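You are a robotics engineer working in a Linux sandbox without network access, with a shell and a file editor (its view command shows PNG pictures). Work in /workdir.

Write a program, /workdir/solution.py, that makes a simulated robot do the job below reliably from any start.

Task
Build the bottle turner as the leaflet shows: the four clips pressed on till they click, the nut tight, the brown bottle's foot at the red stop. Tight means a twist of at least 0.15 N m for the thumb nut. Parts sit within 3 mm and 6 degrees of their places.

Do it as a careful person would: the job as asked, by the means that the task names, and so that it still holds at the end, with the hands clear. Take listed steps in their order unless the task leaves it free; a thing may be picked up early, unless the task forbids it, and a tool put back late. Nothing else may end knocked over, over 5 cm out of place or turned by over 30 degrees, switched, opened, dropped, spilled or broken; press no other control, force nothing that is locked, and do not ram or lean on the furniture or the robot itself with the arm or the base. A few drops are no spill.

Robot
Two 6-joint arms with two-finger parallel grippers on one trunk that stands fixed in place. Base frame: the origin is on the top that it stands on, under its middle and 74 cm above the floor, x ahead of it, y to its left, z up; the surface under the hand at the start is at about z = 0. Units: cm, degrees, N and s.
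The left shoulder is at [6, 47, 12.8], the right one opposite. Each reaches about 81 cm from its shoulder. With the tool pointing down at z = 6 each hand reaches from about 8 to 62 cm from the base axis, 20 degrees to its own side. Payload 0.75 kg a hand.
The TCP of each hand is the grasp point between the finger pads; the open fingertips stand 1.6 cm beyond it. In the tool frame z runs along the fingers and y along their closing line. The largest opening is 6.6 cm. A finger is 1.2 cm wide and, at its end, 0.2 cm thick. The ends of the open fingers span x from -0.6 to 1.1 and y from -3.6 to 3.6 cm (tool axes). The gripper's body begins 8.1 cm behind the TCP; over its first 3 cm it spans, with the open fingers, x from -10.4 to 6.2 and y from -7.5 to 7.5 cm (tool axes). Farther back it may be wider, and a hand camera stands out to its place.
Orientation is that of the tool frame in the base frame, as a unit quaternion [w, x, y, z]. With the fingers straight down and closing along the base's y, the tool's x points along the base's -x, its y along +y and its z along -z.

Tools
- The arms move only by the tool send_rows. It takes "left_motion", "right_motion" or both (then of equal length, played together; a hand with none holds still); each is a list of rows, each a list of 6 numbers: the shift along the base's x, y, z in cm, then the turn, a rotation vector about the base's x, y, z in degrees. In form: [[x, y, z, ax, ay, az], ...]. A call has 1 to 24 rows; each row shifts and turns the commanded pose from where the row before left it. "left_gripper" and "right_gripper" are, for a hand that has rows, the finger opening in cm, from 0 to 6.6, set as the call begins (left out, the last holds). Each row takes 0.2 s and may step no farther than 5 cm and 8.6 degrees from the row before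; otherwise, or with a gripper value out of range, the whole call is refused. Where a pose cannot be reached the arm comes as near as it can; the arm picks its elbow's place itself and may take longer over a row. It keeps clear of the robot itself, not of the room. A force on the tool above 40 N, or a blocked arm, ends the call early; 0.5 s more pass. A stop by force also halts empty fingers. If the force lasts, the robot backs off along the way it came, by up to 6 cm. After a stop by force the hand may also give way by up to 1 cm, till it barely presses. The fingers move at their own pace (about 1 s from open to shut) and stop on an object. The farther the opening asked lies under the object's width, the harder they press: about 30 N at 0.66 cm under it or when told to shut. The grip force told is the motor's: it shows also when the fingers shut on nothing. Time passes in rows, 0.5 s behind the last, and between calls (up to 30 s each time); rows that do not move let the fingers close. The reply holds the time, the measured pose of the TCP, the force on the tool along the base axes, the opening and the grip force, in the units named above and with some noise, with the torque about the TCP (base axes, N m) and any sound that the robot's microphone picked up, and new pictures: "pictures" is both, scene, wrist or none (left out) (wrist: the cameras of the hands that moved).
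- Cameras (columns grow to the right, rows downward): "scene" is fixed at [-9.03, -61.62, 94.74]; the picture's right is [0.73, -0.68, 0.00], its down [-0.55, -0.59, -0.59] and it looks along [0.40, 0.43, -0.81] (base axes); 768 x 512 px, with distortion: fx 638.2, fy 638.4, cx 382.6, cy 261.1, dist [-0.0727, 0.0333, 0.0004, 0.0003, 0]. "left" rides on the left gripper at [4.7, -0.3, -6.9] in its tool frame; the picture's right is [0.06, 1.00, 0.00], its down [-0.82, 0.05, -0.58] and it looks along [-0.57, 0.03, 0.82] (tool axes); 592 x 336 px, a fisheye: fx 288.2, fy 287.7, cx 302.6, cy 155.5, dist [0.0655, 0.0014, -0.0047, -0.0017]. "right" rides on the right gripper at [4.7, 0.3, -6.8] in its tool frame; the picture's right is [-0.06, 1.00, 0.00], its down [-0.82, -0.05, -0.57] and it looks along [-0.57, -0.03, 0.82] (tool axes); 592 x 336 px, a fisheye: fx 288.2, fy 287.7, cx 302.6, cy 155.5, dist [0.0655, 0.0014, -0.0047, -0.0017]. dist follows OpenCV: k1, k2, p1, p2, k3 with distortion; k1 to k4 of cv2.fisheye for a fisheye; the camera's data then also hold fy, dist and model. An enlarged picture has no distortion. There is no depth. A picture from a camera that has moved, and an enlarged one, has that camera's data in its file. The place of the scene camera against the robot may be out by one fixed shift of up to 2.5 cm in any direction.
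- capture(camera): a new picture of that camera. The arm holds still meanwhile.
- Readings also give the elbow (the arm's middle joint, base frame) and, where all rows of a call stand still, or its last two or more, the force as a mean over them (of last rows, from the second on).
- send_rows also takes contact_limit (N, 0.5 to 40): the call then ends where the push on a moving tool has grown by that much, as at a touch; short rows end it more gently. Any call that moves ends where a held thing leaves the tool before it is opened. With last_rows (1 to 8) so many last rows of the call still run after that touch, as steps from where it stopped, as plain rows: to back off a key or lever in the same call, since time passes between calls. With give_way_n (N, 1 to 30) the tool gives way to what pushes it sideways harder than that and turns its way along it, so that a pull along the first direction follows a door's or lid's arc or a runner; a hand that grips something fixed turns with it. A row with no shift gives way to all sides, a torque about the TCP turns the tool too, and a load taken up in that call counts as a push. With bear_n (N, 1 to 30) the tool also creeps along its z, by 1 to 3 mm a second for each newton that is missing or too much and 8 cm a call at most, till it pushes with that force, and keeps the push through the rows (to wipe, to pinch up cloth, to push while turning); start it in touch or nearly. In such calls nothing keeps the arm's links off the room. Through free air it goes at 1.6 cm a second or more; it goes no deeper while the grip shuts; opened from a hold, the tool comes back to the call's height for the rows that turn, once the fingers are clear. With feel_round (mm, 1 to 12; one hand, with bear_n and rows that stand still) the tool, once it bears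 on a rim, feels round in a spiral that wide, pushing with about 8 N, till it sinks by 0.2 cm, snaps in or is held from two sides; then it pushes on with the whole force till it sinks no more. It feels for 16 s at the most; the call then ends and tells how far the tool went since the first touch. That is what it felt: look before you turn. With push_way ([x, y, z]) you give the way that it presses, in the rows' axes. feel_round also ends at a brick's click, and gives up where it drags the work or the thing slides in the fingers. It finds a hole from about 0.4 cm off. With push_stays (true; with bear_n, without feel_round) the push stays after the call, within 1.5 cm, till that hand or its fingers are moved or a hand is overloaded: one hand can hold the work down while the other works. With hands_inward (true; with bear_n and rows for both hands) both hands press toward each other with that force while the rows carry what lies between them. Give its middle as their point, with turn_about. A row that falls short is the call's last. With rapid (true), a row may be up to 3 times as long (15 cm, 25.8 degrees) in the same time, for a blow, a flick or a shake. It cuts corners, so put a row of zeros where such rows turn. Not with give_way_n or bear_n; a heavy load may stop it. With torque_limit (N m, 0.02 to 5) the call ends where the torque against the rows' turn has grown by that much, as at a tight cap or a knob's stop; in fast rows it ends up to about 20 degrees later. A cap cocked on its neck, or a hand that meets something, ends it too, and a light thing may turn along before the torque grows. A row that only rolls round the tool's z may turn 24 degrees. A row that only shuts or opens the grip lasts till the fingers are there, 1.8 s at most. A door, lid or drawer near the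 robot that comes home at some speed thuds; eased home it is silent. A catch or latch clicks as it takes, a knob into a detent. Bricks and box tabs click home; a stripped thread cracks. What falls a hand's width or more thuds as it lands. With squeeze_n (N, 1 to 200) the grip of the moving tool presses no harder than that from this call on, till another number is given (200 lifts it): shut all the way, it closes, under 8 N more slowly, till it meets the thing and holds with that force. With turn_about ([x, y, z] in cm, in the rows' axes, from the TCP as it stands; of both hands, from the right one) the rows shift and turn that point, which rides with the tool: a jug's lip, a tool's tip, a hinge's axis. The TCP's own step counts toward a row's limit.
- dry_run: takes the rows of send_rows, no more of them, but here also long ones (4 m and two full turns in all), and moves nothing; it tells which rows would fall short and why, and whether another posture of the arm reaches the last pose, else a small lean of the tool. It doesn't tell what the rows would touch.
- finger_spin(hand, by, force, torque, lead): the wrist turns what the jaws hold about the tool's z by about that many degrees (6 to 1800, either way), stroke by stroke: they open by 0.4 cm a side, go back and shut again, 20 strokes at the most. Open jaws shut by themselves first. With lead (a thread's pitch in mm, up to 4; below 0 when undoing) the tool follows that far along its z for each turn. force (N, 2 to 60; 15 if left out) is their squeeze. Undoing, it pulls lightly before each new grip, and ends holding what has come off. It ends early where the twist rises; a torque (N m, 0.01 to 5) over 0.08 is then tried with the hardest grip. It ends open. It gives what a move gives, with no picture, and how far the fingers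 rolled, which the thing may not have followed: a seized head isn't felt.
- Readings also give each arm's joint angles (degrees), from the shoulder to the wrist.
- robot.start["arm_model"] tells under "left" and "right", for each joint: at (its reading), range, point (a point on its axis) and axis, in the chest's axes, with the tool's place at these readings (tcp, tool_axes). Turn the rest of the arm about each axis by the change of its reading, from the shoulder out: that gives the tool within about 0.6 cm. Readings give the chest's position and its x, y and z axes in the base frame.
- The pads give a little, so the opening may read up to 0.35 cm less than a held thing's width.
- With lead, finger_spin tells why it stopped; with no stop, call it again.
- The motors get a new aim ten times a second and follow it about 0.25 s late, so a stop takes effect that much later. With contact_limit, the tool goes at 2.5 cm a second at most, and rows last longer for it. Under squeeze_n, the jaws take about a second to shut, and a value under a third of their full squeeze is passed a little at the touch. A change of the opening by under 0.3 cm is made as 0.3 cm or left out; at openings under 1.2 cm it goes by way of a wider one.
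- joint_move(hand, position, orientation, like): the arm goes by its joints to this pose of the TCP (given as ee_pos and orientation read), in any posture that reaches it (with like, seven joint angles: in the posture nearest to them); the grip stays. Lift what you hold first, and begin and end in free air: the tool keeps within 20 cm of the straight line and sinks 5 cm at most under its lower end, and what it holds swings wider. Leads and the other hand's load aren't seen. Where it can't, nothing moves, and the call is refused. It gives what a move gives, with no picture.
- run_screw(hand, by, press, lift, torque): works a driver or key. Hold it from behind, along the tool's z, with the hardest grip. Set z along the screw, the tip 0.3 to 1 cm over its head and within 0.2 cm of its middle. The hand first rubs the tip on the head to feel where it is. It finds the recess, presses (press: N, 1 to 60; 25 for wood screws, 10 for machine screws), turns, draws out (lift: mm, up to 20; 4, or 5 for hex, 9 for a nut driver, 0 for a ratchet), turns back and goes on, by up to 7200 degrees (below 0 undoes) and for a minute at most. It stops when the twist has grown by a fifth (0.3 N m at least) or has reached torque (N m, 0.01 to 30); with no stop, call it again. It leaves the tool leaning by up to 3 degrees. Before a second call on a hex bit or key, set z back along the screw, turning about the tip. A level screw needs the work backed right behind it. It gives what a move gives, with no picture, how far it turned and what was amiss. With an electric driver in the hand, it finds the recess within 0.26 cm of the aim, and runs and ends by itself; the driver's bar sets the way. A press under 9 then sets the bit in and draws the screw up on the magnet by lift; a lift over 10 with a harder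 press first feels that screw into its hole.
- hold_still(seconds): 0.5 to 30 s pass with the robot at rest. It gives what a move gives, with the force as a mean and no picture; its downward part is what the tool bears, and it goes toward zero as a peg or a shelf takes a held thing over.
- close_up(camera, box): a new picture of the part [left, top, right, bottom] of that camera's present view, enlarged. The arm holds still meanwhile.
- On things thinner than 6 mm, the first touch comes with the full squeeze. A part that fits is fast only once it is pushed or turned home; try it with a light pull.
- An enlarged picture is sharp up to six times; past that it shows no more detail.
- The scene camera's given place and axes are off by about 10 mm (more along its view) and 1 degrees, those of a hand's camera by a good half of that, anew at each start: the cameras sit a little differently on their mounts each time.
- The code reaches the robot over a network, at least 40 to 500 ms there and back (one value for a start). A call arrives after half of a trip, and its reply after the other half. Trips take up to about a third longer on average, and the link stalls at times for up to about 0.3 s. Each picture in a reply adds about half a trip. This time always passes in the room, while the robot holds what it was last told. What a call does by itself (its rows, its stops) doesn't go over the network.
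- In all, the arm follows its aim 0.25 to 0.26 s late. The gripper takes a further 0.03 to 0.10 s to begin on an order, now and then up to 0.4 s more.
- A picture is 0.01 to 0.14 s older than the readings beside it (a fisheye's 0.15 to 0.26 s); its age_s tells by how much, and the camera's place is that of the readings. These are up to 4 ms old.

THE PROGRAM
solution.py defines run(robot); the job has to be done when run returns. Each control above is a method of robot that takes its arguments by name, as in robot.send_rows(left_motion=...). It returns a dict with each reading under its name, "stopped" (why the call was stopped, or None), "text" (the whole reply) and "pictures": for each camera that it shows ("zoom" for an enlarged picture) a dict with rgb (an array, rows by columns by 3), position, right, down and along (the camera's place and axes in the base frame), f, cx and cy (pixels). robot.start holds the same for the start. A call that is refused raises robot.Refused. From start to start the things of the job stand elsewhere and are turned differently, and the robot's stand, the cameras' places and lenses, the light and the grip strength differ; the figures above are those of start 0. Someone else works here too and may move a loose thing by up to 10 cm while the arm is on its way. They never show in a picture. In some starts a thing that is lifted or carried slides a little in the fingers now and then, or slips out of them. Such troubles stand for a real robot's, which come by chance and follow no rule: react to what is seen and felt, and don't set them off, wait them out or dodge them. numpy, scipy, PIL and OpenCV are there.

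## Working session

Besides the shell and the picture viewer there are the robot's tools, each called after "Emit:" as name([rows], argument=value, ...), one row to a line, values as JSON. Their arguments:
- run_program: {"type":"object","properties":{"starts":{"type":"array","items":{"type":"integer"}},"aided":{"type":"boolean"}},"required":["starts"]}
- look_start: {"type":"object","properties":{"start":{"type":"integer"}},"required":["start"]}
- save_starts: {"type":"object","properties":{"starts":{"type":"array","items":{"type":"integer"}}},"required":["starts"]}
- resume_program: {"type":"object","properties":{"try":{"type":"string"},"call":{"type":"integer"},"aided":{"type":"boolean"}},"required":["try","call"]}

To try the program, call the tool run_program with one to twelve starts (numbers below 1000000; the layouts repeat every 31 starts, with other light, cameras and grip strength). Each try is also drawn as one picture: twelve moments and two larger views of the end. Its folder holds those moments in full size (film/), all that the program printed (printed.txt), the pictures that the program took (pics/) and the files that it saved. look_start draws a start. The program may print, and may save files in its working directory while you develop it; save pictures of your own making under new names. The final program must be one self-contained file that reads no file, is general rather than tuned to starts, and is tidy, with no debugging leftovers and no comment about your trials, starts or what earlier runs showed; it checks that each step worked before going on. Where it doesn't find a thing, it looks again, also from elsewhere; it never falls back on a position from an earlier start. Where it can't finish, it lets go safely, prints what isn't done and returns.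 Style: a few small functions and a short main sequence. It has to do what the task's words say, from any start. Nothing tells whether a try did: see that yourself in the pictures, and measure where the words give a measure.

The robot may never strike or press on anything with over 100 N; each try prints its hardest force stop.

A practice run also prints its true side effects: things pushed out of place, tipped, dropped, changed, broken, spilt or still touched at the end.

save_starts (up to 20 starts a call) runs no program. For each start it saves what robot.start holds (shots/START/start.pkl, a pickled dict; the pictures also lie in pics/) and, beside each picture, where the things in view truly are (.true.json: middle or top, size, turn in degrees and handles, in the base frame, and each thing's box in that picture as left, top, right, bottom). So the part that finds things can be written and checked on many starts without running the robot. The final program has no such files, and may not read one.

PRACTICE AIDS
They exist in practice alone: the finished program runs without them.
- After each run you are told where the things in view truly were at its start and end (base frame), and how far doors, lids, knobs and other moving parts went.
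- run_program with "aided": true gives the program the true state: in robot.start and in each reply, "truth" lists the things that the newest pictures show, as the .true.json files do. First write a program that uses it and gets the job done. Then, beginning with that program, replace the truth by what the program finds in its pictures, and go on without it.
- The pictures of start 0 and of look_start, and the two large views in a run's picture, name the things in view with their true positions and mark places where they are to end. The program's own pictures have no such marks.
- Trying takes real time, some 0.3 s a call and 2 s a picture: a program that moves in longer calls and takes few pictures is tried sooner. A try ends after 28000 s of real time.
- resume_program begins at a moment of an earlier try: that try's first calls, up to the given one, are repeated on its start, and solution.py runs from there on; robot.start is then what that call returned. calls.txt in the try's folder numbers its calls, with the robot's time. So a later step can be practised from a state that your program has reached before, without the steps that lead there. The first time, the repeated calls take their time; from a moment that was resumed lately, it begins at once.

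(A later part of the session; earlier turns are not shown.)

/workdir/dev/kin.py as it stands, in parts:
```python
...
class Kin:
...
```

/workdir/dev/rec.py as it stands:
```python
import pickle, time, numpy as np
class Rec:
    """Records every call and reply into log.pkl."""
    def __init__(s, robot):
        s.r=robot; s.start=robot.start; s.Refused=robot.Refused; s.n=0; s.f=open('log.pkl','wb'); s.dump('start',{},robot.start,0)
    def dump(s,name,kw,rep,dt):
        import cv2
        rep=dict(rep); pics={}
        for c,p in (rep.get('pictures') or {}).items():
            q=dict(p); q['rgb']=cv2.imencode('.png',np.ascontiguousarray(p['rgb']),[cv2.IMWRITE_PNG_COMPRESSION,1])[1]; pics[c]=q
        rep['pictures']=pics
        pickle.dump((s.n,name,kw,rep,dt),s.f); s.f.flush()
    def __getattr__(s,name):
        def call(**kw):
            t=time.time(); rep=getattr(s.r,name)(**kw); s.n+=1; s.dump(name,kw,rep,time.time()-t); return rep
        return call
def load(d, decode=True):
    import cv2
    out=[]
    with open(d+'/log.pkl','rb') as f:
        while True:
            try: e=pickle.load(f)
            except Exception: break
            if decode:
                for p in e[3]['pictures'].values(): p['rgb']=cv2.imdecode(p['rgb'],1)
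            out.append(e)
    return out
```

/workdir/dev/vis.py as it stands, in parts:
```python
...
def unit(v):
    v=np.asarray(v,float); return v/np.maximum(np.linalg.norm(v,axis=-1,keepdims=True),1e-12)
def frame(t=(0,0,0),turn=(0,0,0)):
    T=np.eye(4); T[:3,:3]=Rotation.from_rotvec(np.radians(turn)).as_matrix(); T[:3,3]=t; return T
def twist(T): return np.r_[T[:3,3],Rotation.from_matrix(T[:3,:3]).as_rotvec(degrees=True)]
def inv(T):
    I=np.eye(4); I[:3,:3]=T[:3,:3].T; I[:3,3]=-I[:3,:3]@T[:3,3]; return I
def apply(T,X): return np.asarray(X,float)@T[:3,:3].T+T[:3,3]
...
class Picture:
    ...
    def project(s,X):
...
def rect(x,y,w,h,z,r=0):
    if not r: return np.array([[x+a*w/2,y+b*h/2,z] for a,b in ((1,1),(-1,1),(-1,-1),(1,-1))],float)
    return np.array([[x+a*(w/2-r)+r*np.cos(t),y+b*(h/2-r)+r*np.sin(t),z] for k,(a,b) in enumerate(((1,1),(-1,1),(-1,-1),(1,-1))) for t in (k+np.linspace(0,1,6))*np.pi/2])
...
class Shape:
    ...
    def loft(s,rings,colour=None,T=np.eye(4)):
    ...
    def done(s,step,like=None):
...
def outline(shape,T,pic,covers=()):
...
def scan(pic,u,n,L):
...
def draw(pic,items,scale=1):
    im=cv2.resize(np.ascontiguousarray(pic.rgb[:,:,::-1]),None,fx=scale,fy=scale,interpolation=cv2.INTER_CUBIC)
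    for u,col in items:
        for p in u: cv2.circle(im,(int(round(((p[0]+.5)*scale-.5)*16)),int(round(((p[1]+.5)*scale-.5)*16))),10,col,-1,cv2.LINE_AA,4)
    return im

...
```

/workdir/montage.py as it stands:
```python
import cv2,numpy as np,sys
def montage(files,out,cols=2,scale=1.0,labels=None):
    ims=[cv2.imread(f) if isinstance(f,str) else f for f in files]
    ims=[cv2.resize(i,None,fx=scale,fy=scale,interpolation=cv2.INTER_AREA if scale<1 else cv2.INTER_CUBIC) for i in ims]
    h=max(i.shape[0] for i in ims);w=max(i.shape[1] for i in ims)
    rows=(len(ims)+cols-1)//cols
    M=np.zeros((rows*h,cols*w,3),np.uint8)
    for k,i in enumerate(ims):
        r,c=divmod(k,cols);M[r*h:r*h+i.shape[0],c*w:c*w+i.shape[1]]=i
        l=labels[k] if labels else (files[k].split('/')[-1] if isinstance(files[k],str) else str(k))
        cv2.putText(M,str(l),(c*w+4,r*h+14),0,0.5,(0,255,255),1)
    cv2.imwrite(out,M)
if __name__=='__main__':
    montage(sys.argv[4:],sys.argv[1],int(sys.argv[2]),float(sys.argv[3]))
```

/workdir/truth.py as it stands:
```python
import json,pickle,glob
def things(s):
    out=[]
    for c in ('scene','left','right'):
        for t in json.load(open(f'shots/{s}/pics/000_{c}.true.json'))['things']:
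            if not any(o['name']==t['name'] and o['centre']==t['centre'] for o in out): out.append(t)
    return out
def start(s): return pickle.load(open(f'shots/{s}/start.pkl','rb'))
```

Emit:
run_program(starts=[0], aided=true)

```text
start 0: the program ran to its end; ended at 107 s after 86 calls; force stops 0; side effects: none; picture: runs/009_start0/film.png
truly, at the start (base frame, cm): turner base middle [36.8, -5.3, 2.3], turned -107.0 degrees; bearing block middle [26.9, 39.8, 2.5], turned -71.0 degrees; bearing block middle [30.4, 29.8, 2.5], turned -123.0 degrees; bearing block middle [19.7, 9.9, 2.5], turned -57.0 degrees; bearing block middle [29.7, 16.4, 2.5], turned -88.0 degrees; roller middle [41.4, 28.9, 2.3], turned -85.0 degrees; roller middle [47.8, 29.5, 2.3], turned -85.0 degrees; small brown bottle middle [51.8, -45.1, 3.7], turned -122.0 degrees; stop peg middle [33.5, -28.7, 4.7], turned 99.0 degrees; hopper post middle [34.6, -35.3, 7.2], turned -81.0 degrees; hopper arm middle [26.0, -39.0, 0.6], turned -164.0 degrees; sand hopper middle [35.9, -43.0, 3.7], turned 99.0 degrees; catch pan middle [18.9, -27.0, 1.5], turned -78.0 degrees; bearing clip middle [17.1, 37.3, 0.7], turned -64.0 degrees; bearing clip middle [23.5, 31.6, 0.7], turned -100.0 degrees; bearing clip middle [17.1, 14.8, 0.7], turned -121.0 degrees
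truly, at the end (base frame, cm): turner base middle [36.8, -5.3, 2.3], turned -107.0 degrees; bearing block middle [26.9, 39.8, 2.5], turned -71.0 degrees; bearing block middle [30.4, 29.8, 2.5], turned -123.0 degrees; bearing block middle [19.7, 9.9, 2.5], turned -57.0 degrees; bearing block middle [29.7, 16.4, 2.5], turned -88.0 degrees; roller middle [41.4, 28.9, 2.3], turned -85.0 degrees; roller middle [47.8, 29.5, 2.3], turned -85.0 degrees; small brown bottle middle [51.8, -45.1, 3.7], turned -122.0 degrees; stop peg middle [33.5, -28.7, 4.7], turned 99.0 degrees; hopper post middle [34.6, -35.3, 7.2], turned -81.0 degrees; hopper arm middle [26.0, -39.0, 0.6], turned -164.0 degrees; sand hopper middle [35.9, -43.0, 3.7], turned 99.0 degrees; catch pan middle [18.9, -27.0, 1.5], turned -78.0 degrees; bearing clip middle [17.1, 37.3, 0.7], turned -64.0 degrees; bearing clip middle [23.5, 31.6, 0.7], turned -100.0 degrees; bearing clip middle [17.1, 14.8, 0.7], turned -121.0 degrees
46.180869579315186
```

```bash
cd /workdir; D=$(ls -d runs/* | tail -1); Z=($D/pics/*zoom.png); python3 montage.py tmp/m.png 3 1 ${Z[@]:10:9}; python3 montage.py tmp/m2.png 3 1 ${Z[0]} ${Z[2]} ${Z[4]} 
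```

```text
(no output)
```

View /workdir/tmp/m.png

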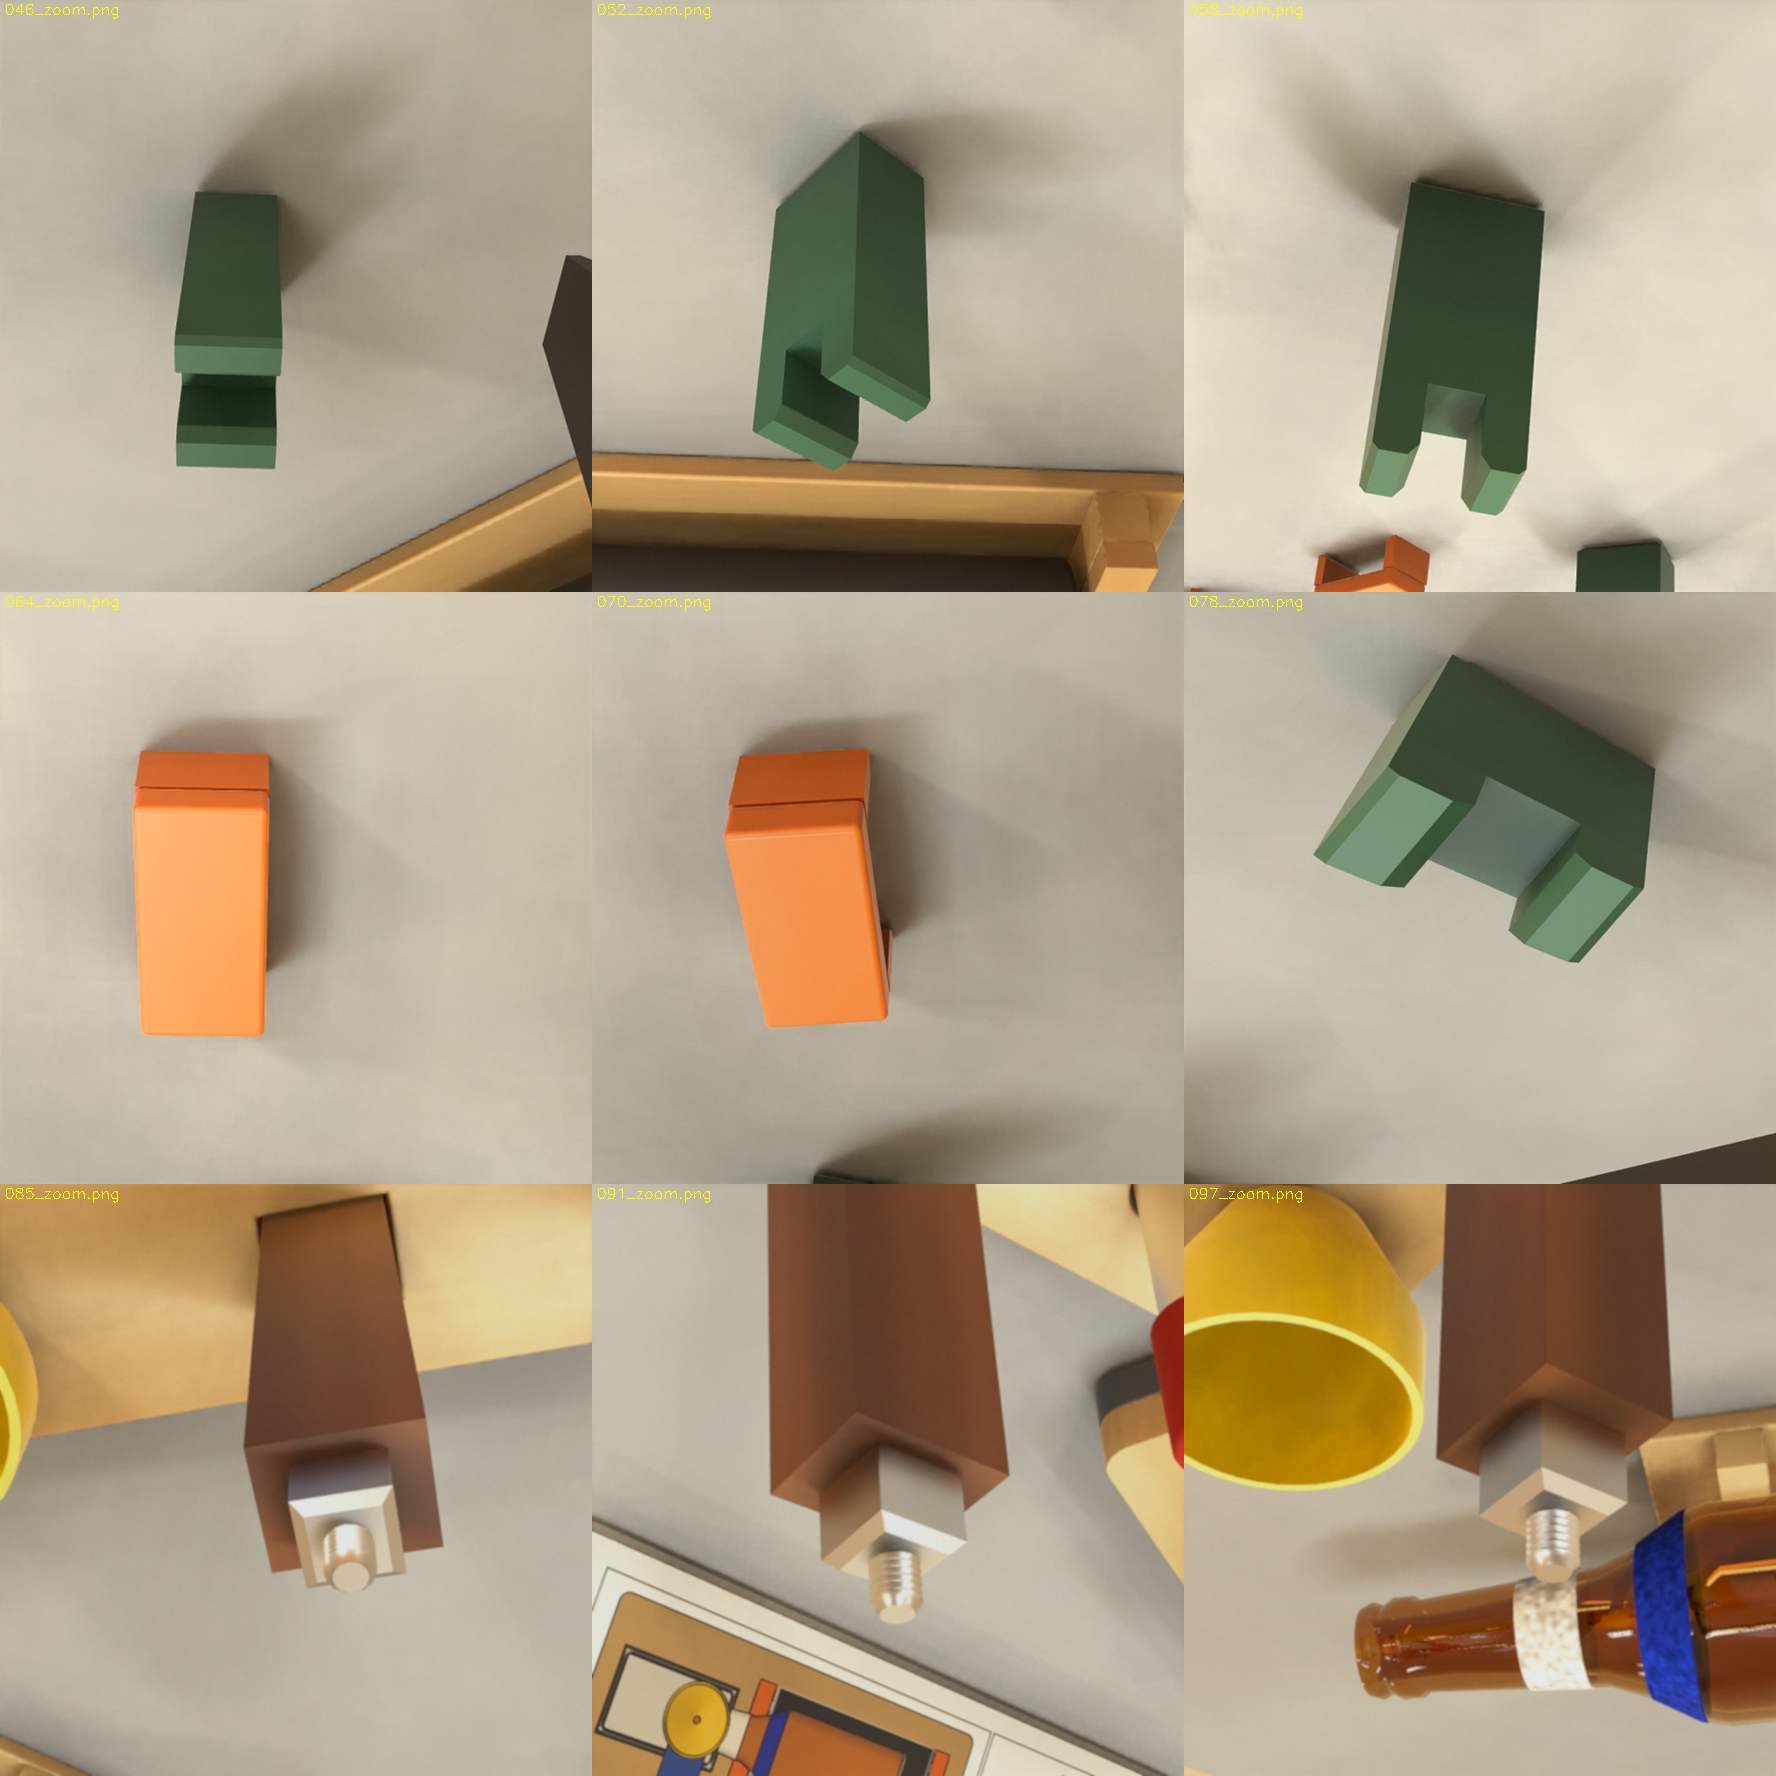

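View /workdir/tmp/m2.png

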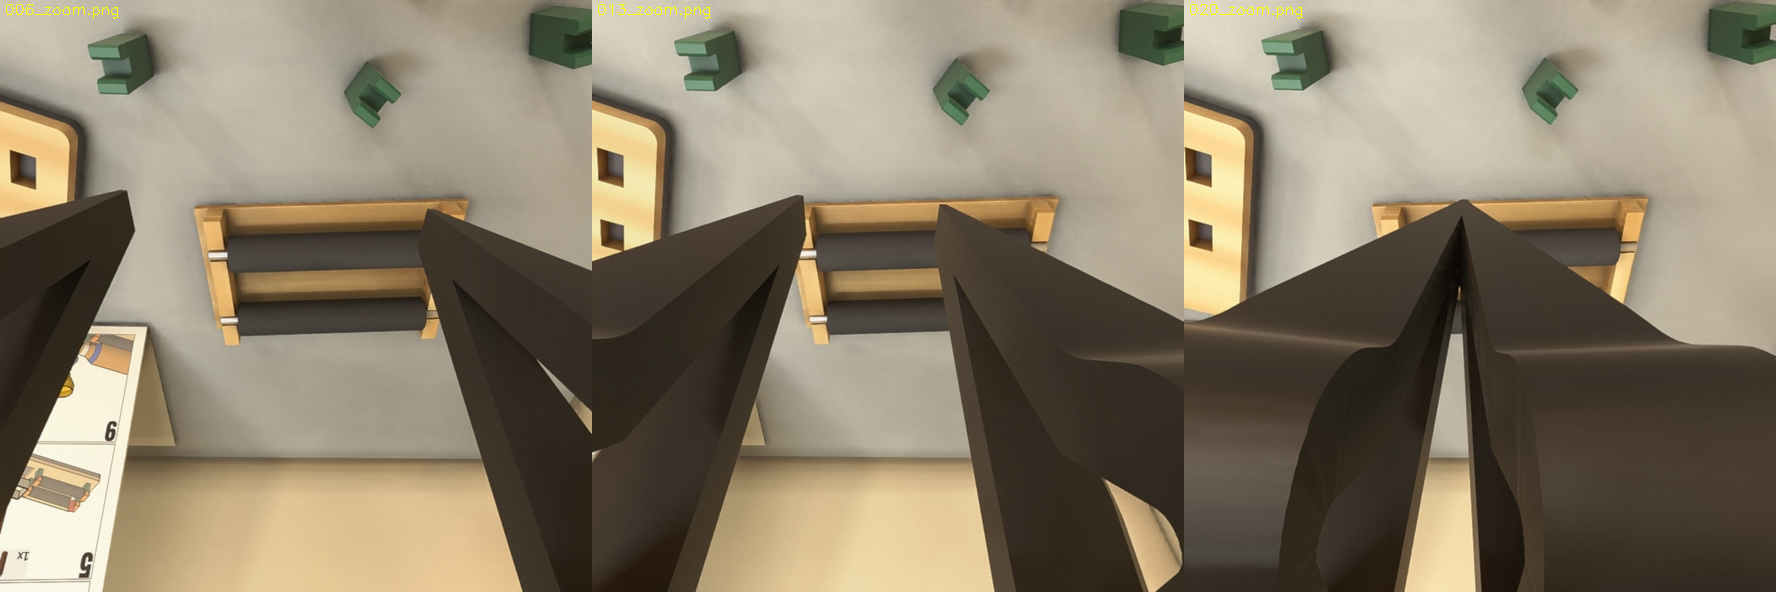

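```bash
cd /workdir/dev; python3 - <<'E'
from kin import *
from rec import load
np.set_printoptions(precision=2,suppress=True,linewidth=200)
log=load('../runs/009_start0'); st=log[0][3]
for side in ('left','right'):
    K=Kin(st,side); M=inv(K.T0)@Picture(st['pictures'][side]).T; print(side,twist(M).round(3))
K=Kin(st,'left'); M=inv(K.T0)@Picture(st['pictures']['left']).T
zs=[(Picture(e[3]['pictures']['zoom']),log[k-1][3]) for k,e in enumerate(log) if e[1]=='close_up']
print([(r.get('left_gripper_width'),r.get('right_gripper_width')) for p,r in zs[:10]], zs[0][0].f,zs[0][0].c)
def tri(obs):
    A=[];b=[]
    for k,sg,u in obs:
        p,r=zs[k]; d=unit(M[:3,:3]@np.r_[(np.array(u)-p.c)/p.f,1]); o=M[:3,3]-[0,sg*r['left_gripper_width']/2,0]; Q=np.eye(3)-np.outer(d,d);A.append(Q);b.append(Q@o)
    return np.linalg.lstsq(np.concatenate(A),np.concatenate(b),rcond=None)[0]
print('L near inner',tri([(0,-1,(127,191)),(2,-1,(803-592,196))]),'far inner',tri([(0,-1,(134,231)),(2,-1,(806-592,234))]),'apex',tri([(0,-1,(91,260)),(2,-1,(779-592,264))]))
print('R near inner',tri([(0,1,(427,209)),(2,1,(939-592,204))]),'far inner',tri([(0,1,(419,248)),(2,1,(935-592,242))]),'apex',tri([(0,1,(453,280)),(2,1,(955-592,276))]))
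print('knee L',tri([(2,-1,(680-592,290)),(4,-1,(1370-1184,347))]))
E
```

```text
left [  4.73  -0.25  -6.9  -28.13 -26.5   83.59]
right [  4.67   0.23  -6.83 -26.91 -28.57  90.18]
[(6.6, 6.6), (4.5, 6.6), (3.0, 6.6), (1.5, 6.6), (0.0, 6.6), (6.57, 6.6), (6.57, 4.5), (6.57, 3.0), (6.57, 1.5), (6.57, 0.0)] [404.7 404.7] [305.9 268.7]
L near inner [ 0.84 -0.58  1.2 ] far inner [-0.07 -0.56  1.09] apex [ 0.22 -0.75 -0.55]
R near inner [ 0.78 -0.6   1.27] far inner [-0.17 -0.59  1.17] apex [ 0.09 -0.34 -0.46]
knee L [ 1.52 -1.24 -3.47]
```

```bash
cd /workdir/dev; cat > m_finger.py <<'E'
from kin import *
from rec import load
import sys; sys.path.insert(0,'..')
from montage import montage
np.set_printoptions(precision=2,suppress=True,linewidth=200)
def make(p,w):
    s=Shape()
    for g in (1,-1):
        rings=[]
        for z,x0,x1,y0,y1 in ((-3,p['X0'],p['X1'],p['Y0'],p['Y1']),(1.6,-p['h'],p['h'],p['y0'],p['y1'])):
            rings.append(rect((x0+x1)/2,g*(w/2+(y0+y1)/2),x1-x0,y1-y0,z))
        s.loft(rings)
    s.done(.1); s.ok&=s.X[:,2]>-2.7; s.sharp[:]=False
    return s
def fitall(par,obs,poses,free,Ls,sig=np.array([.5,.5,.5,.6,.6,.6]),nom=None):
    keys=list(poses)
    for L in Ls:
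        cor=[]
        for key,pic,w in obs:
            sh=make(par,w); i,u,n=outline(sh,poses[key],pic); off,ok=scan(pic,u,n,L); cor.append((sh,i[ok],(u+off[:,None]*n)[ok],n[ok]))
        def unpack(x):
            p=dict(par); p.update(zip(free,x[:len(free)])); d=x[len(free):].reshape(-1,6)
            return p,{k:poses[k]@frame(d[j,:3],d[j,3:]) for j,k in enumerate(keys)}
        def res(x):
            p,Ts=unpack(x); r=[]
            for (key,pic,w),(sh,i,u,n) in zip(obs,cor):
                s2=make(p,w).done(.1,sh) if free else sh
                r.append(((pic.project(apply(Ts[key],s2.X[i]))-u)*n).sum(1))
            return np.concatenate(r+[twist(Ts[k])/sig*.3 for k in keys])
        o=least_squares(res,np.r_[[par[f] for f in free],np.zeros(6*len(keys))],loss='cauchy',f_scale=max(L/8,.35),x_scale='jac',max_nfev=20)
        p,Ts=unpack(o.x); par.update(p); poses.update(Ts)
    return np.median(abs(o.fun))
def inhand(p,st,side):
    q=Picture(p); q.T=inv(Kin(st,side).T0)@Picture(st['pictures'][side]).T; return q
if __name__=='__main__':
    log=load('../runs/009_start0'); st=log[0][3]
    zs=[(e[3]['pictures']['zoom'],log[k-1][3]) for k,e in enumerate(log) if e[1]=='close_up']
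    obs=[(side,inhand(zs[k][0],st,side),zs[k][1][side+'_gripper_width']) for side,ks in (('left',(0,1,2,3)),('right',(5,6,7,8))) for k in ks]
    par=dict(h=.46,y0=0,y1=.15,X0=-1.4,X1=1.4,Y0=.1,Y1=1.7)
    poses={'left':frame([.35,-.59,-.4]),'right':frame()}
    fitall(par,obs[:4],poses,[],(30,15)); fitall(par,obs[:4],poses,list(par),(15,10,6,4))
    fitall(par,obs[4:],poses,[],(50,30,15,8))
    print(fitall(par,obs,poses,list(par),(6,4,3)),{k:round(float(v),3) for k,v in par.items()},{k:twist(T) for k,T in poses.items()})
    montage([draw(pic,[(outline(make(par,w),poses[k],pic)[1],(255,0,255))])[120:450] for k,pic,w in obs[::2]],'../tmp/m.png',2,1.3)
    import pickle; pickle.dump(par,open('../tmp/finger_par.pkl','wb'))
E
time python3 m_finger.py
```

```text
0.12485552419384907 {'h': 0.502, 'y0': -0.006, 'y1': 0.124, 'X0': -2.192, 'X1': 1.424, 'Y0': 0.467, 'Y1': 2.155} {'left': array([-0.02, -0.08, -0.19, -0.05, -0.06, -1.68]), 'right': array([-0.02,  0.43,  0.45,  0.04, -0.02,  0.08])}
real	0m14.333s
user	0m21.182s
sys	0m0.204s
```

View /workdir/tmp/m.png

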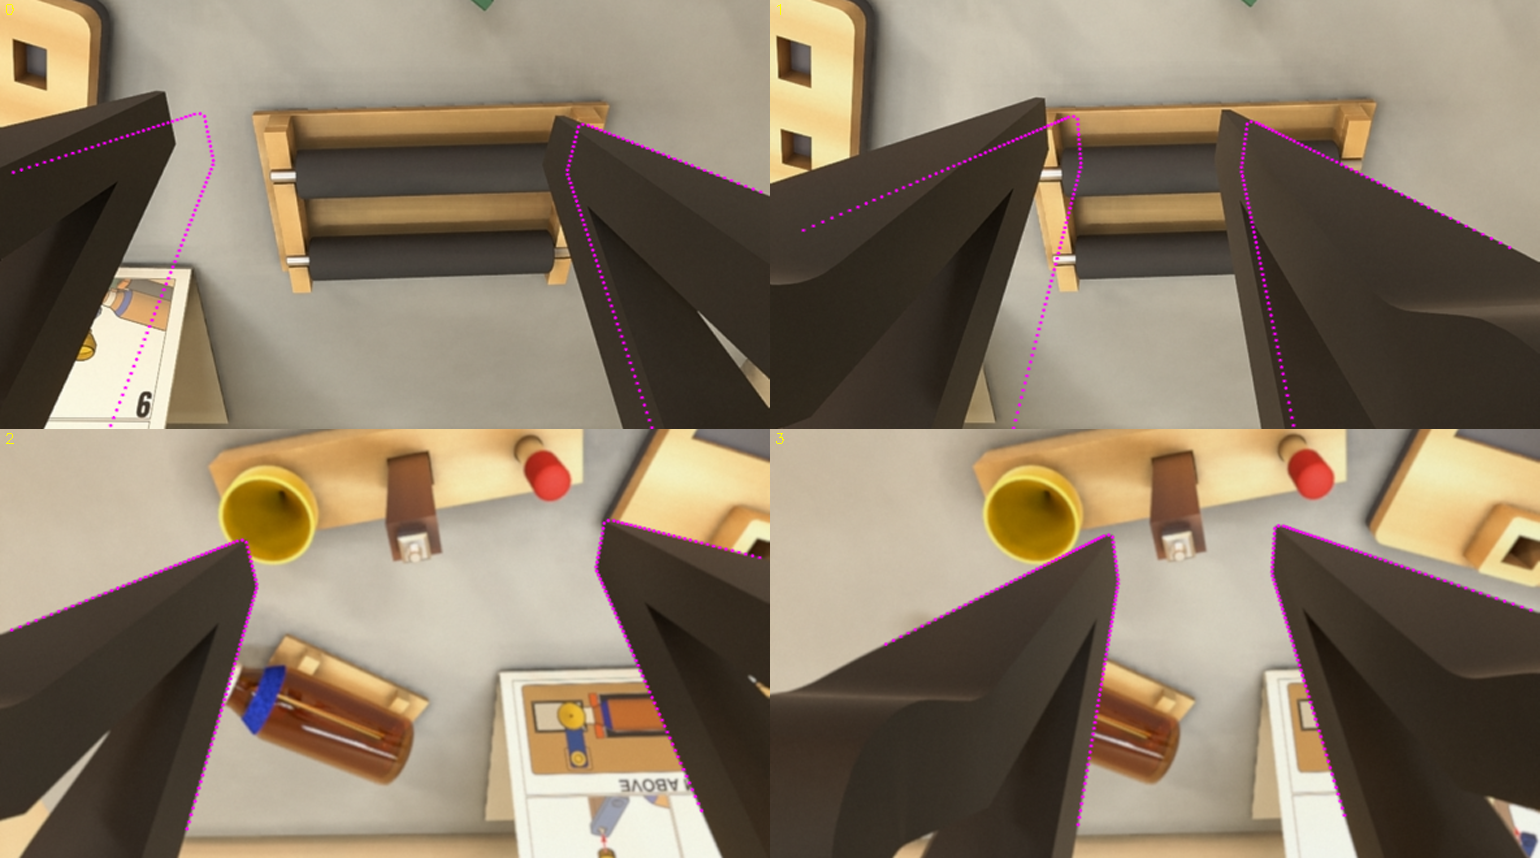

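```bash
cd /workdir/dev; cat > col.py <<'E'
from vis import *
import sys; sys.path.insert(0,'..')
from truth import *
from montage import montage
def logs(img): return np.log(img.astype(np.float32)+6)
def white(p):
    g=np.stack(np.meshgrid(np.arange(12,46,.7),np.arange(-50,50,.7),[0]),-1).reshape(-1,3)
    u=p.project(g).round().astype(int); h,w=p.rgb.shape[:2]; k=(u>=0).all(1)&(u[:,0]<w)&(u[:,1]<h)
    x=logs(p.img[u[k,1],u[k,0]]); x=x[x[:,1]>np.log(90)]; c=x-x[:,1:2]
    s=c[:,0]-c[:,2]; m=np.median(c[s<=np.percentile(s,40)],0)
    for _ in range(3): m=np.median(c[np.linalg.norm(c-m,axis=1)<.1],0)
    return m
if __name__=='__main__':
    W=[]
    im=np.zeros((900,1500,3),np.uint8)+30
    for s in range(40):
        st=start(s)
        for c in ('scene','left','right'):
            p=Picture(st['pictures'][c]); w=white(p); W.append(w)
            x=logs(p.img)-w; g=np.abs(cv2.Laplacian(cv2.GaussianBlur(x,(0,0),1),-1)).sum(2)+np.abs(cv2.Sobel(x,-1,1,0)).sum(2)/8+np.abs(cv2.Sobel(x,-1,0,1)).sum(2)/8
            mask=np.zeros(g.shape,bool)
            for t in json.load(open(f'../shots/{s}/pics/000_{c}.true.json'))['things']:
                if 'box' in t: l,tp,r,b=t['box']; mask[max(tp,0):b,max(l,0):r]=True
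            k=(g<.15)&mask&(x[...,1]>np.log(25)); a=(x[...,0]-x[...,1])[k]; b=(x[...,2]-x[...,1])[k]
            im[np.clip((300-b*250).astype(int),0,899),np.clip((400+a*500).astype(int),0,1499)]=np.clip(np.exp(x[k])-6,0,255)[:,::-1]
    for a in np.arange(-.6,2.2,.2): cv2.line(im,(int(400+a*500),0),(int(400+a*500),8),(255,255,255)); cv2.putText(im,'%.1f'%a,(int(390+a*500),22),0,.4,(255,255,255))
    for b in np.arange(-2.2,1.2,.2): cv2.putText(im,'%.1f'%b,(0,int(304-b*250)),0,.4,(255,255,255))
    cv2.imwrite('../tmp/m.png',im); W=np.array(W); print(W.min(0),W.max(0),np.median(W,0))
E
python3 col.py; cd ..; python3 -c "
from truth import *
for s in range(4): import os; os.chdir('/workdir')
" 
```

```text
Traceback (most recent call last):
  File "/workdir/dev/col.py", line 17, in <module>
    st=start(s)
  File "/workdir/dev/../truth.py", line 8, in start
    def start(s): return pickle.load(open(f'shots/{s}/start.pkl','rb'))
                                     ~~~~^^^^^^^^^^^^^^^^^^^^^^^^^^^^^
FileNotFoundError: [Errno 2] No such file or directory: 'shots/0/start.pkl'
```

```bash
cd /workdir; ls -la . dev runs; cat truth.py
```

```text
.:
total 48
drwxr-xr-x  8 agent agent 4096 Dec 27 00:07 .
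drwxr-xr-x 22 root  root  4096 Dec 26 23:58 ..
drwxr-xr-x  3 agent agent 4096 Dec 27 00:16 dev
-rw-r--r--  1 agent agent  799 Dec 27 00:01 montage.py
drwxr-xr-x  2 agent agent 4096 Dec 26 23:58 pics
drwxr-xr-x 10 agent agent 4096 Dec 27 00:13 runs
drwxr-xr-x 42 agent agent 4096 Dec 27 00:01 shots
-rw-r--r--  1 agent agent 1611 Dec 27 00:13 solution.py
drwxr-xr-x  3 agent agent 4096 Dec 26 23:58 start0
drwxr-xr-x  2 agent agent 4096 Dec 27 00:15 tmp
-rw-r--r--  1 agent agent  355 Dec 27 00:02 truth.py

dev:
total 52
drwxr-xr-x 3 agent agent 4096 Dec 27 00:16 .
drwxr-xr-x 8 agent agent 4096 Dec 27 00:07 ..
drwxr-xr-x 2 agent agent 4096 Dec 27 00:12 __pycache__
-rw-r--r-- 1 agent agent 2009 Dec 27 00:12 arm.py
-rw-r--r-- 1 agent agent  306 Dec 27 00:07 bp.py
-rw-r--r-- 1 agent agent 1776 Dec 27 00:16 col.py
-rw-r--r-- 1 agent agent 1831 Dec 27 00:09 kin.py
-rw-r--r-- 1 agent agent 1616 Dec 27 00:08 m_base.py
-rw-r--r-- 1 agent agent 2552 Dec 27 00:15 m_finger.py
-rw-r--r-- 1 agent agent 1126 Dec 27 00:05 rec.py
-rw-r--r-- 1 agent agent 1085 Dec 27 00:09 shapes.py
-rw-r--r-- 1 agent agent 7564 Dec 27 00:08 vis.py

runs:
total 40
drwxr-xr-x 10 agent agent 4096 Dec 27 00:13 .
drwxr-xr-x  8 agent agent 4096 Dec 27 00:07 ..
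drwxr-xr-x  3 agent agent 4096 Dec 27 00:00 002_start1
drwxr-xr-x  4 agent agent 4096 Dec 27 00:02 004_start16
drwxr-xr-x  4 agent agent 4096 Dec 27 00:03 005_start16
drwxr-xr-x  4 agent agent 4096 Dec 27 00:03 005_start30
drwxr-xr-x  4 agent agent 4096 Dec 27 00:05 006_start0
drwxr-xr-x  4 agent agent 4096 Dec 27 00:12 007_start0
drwxr-xr-x  4 agent agent 4096 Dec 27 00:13 008_start0
drwxr-xr-x  4 agent agent 4096 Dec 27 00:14 009_start0
import json,pickle,glob
def things(s):
    out=[]
    for c in ('scene','left','right'):
        for t in json.load(open(f'shots/{s}/pics/000_{c}.true.json'))['things']:
            if not any(o['name']==t['name'] and o['centre']==t['centre'] for o in out): out.append(t)
    return out
def start(s): return pickle.load(open(f'shots/{s}/start.pkl','rb'))
```

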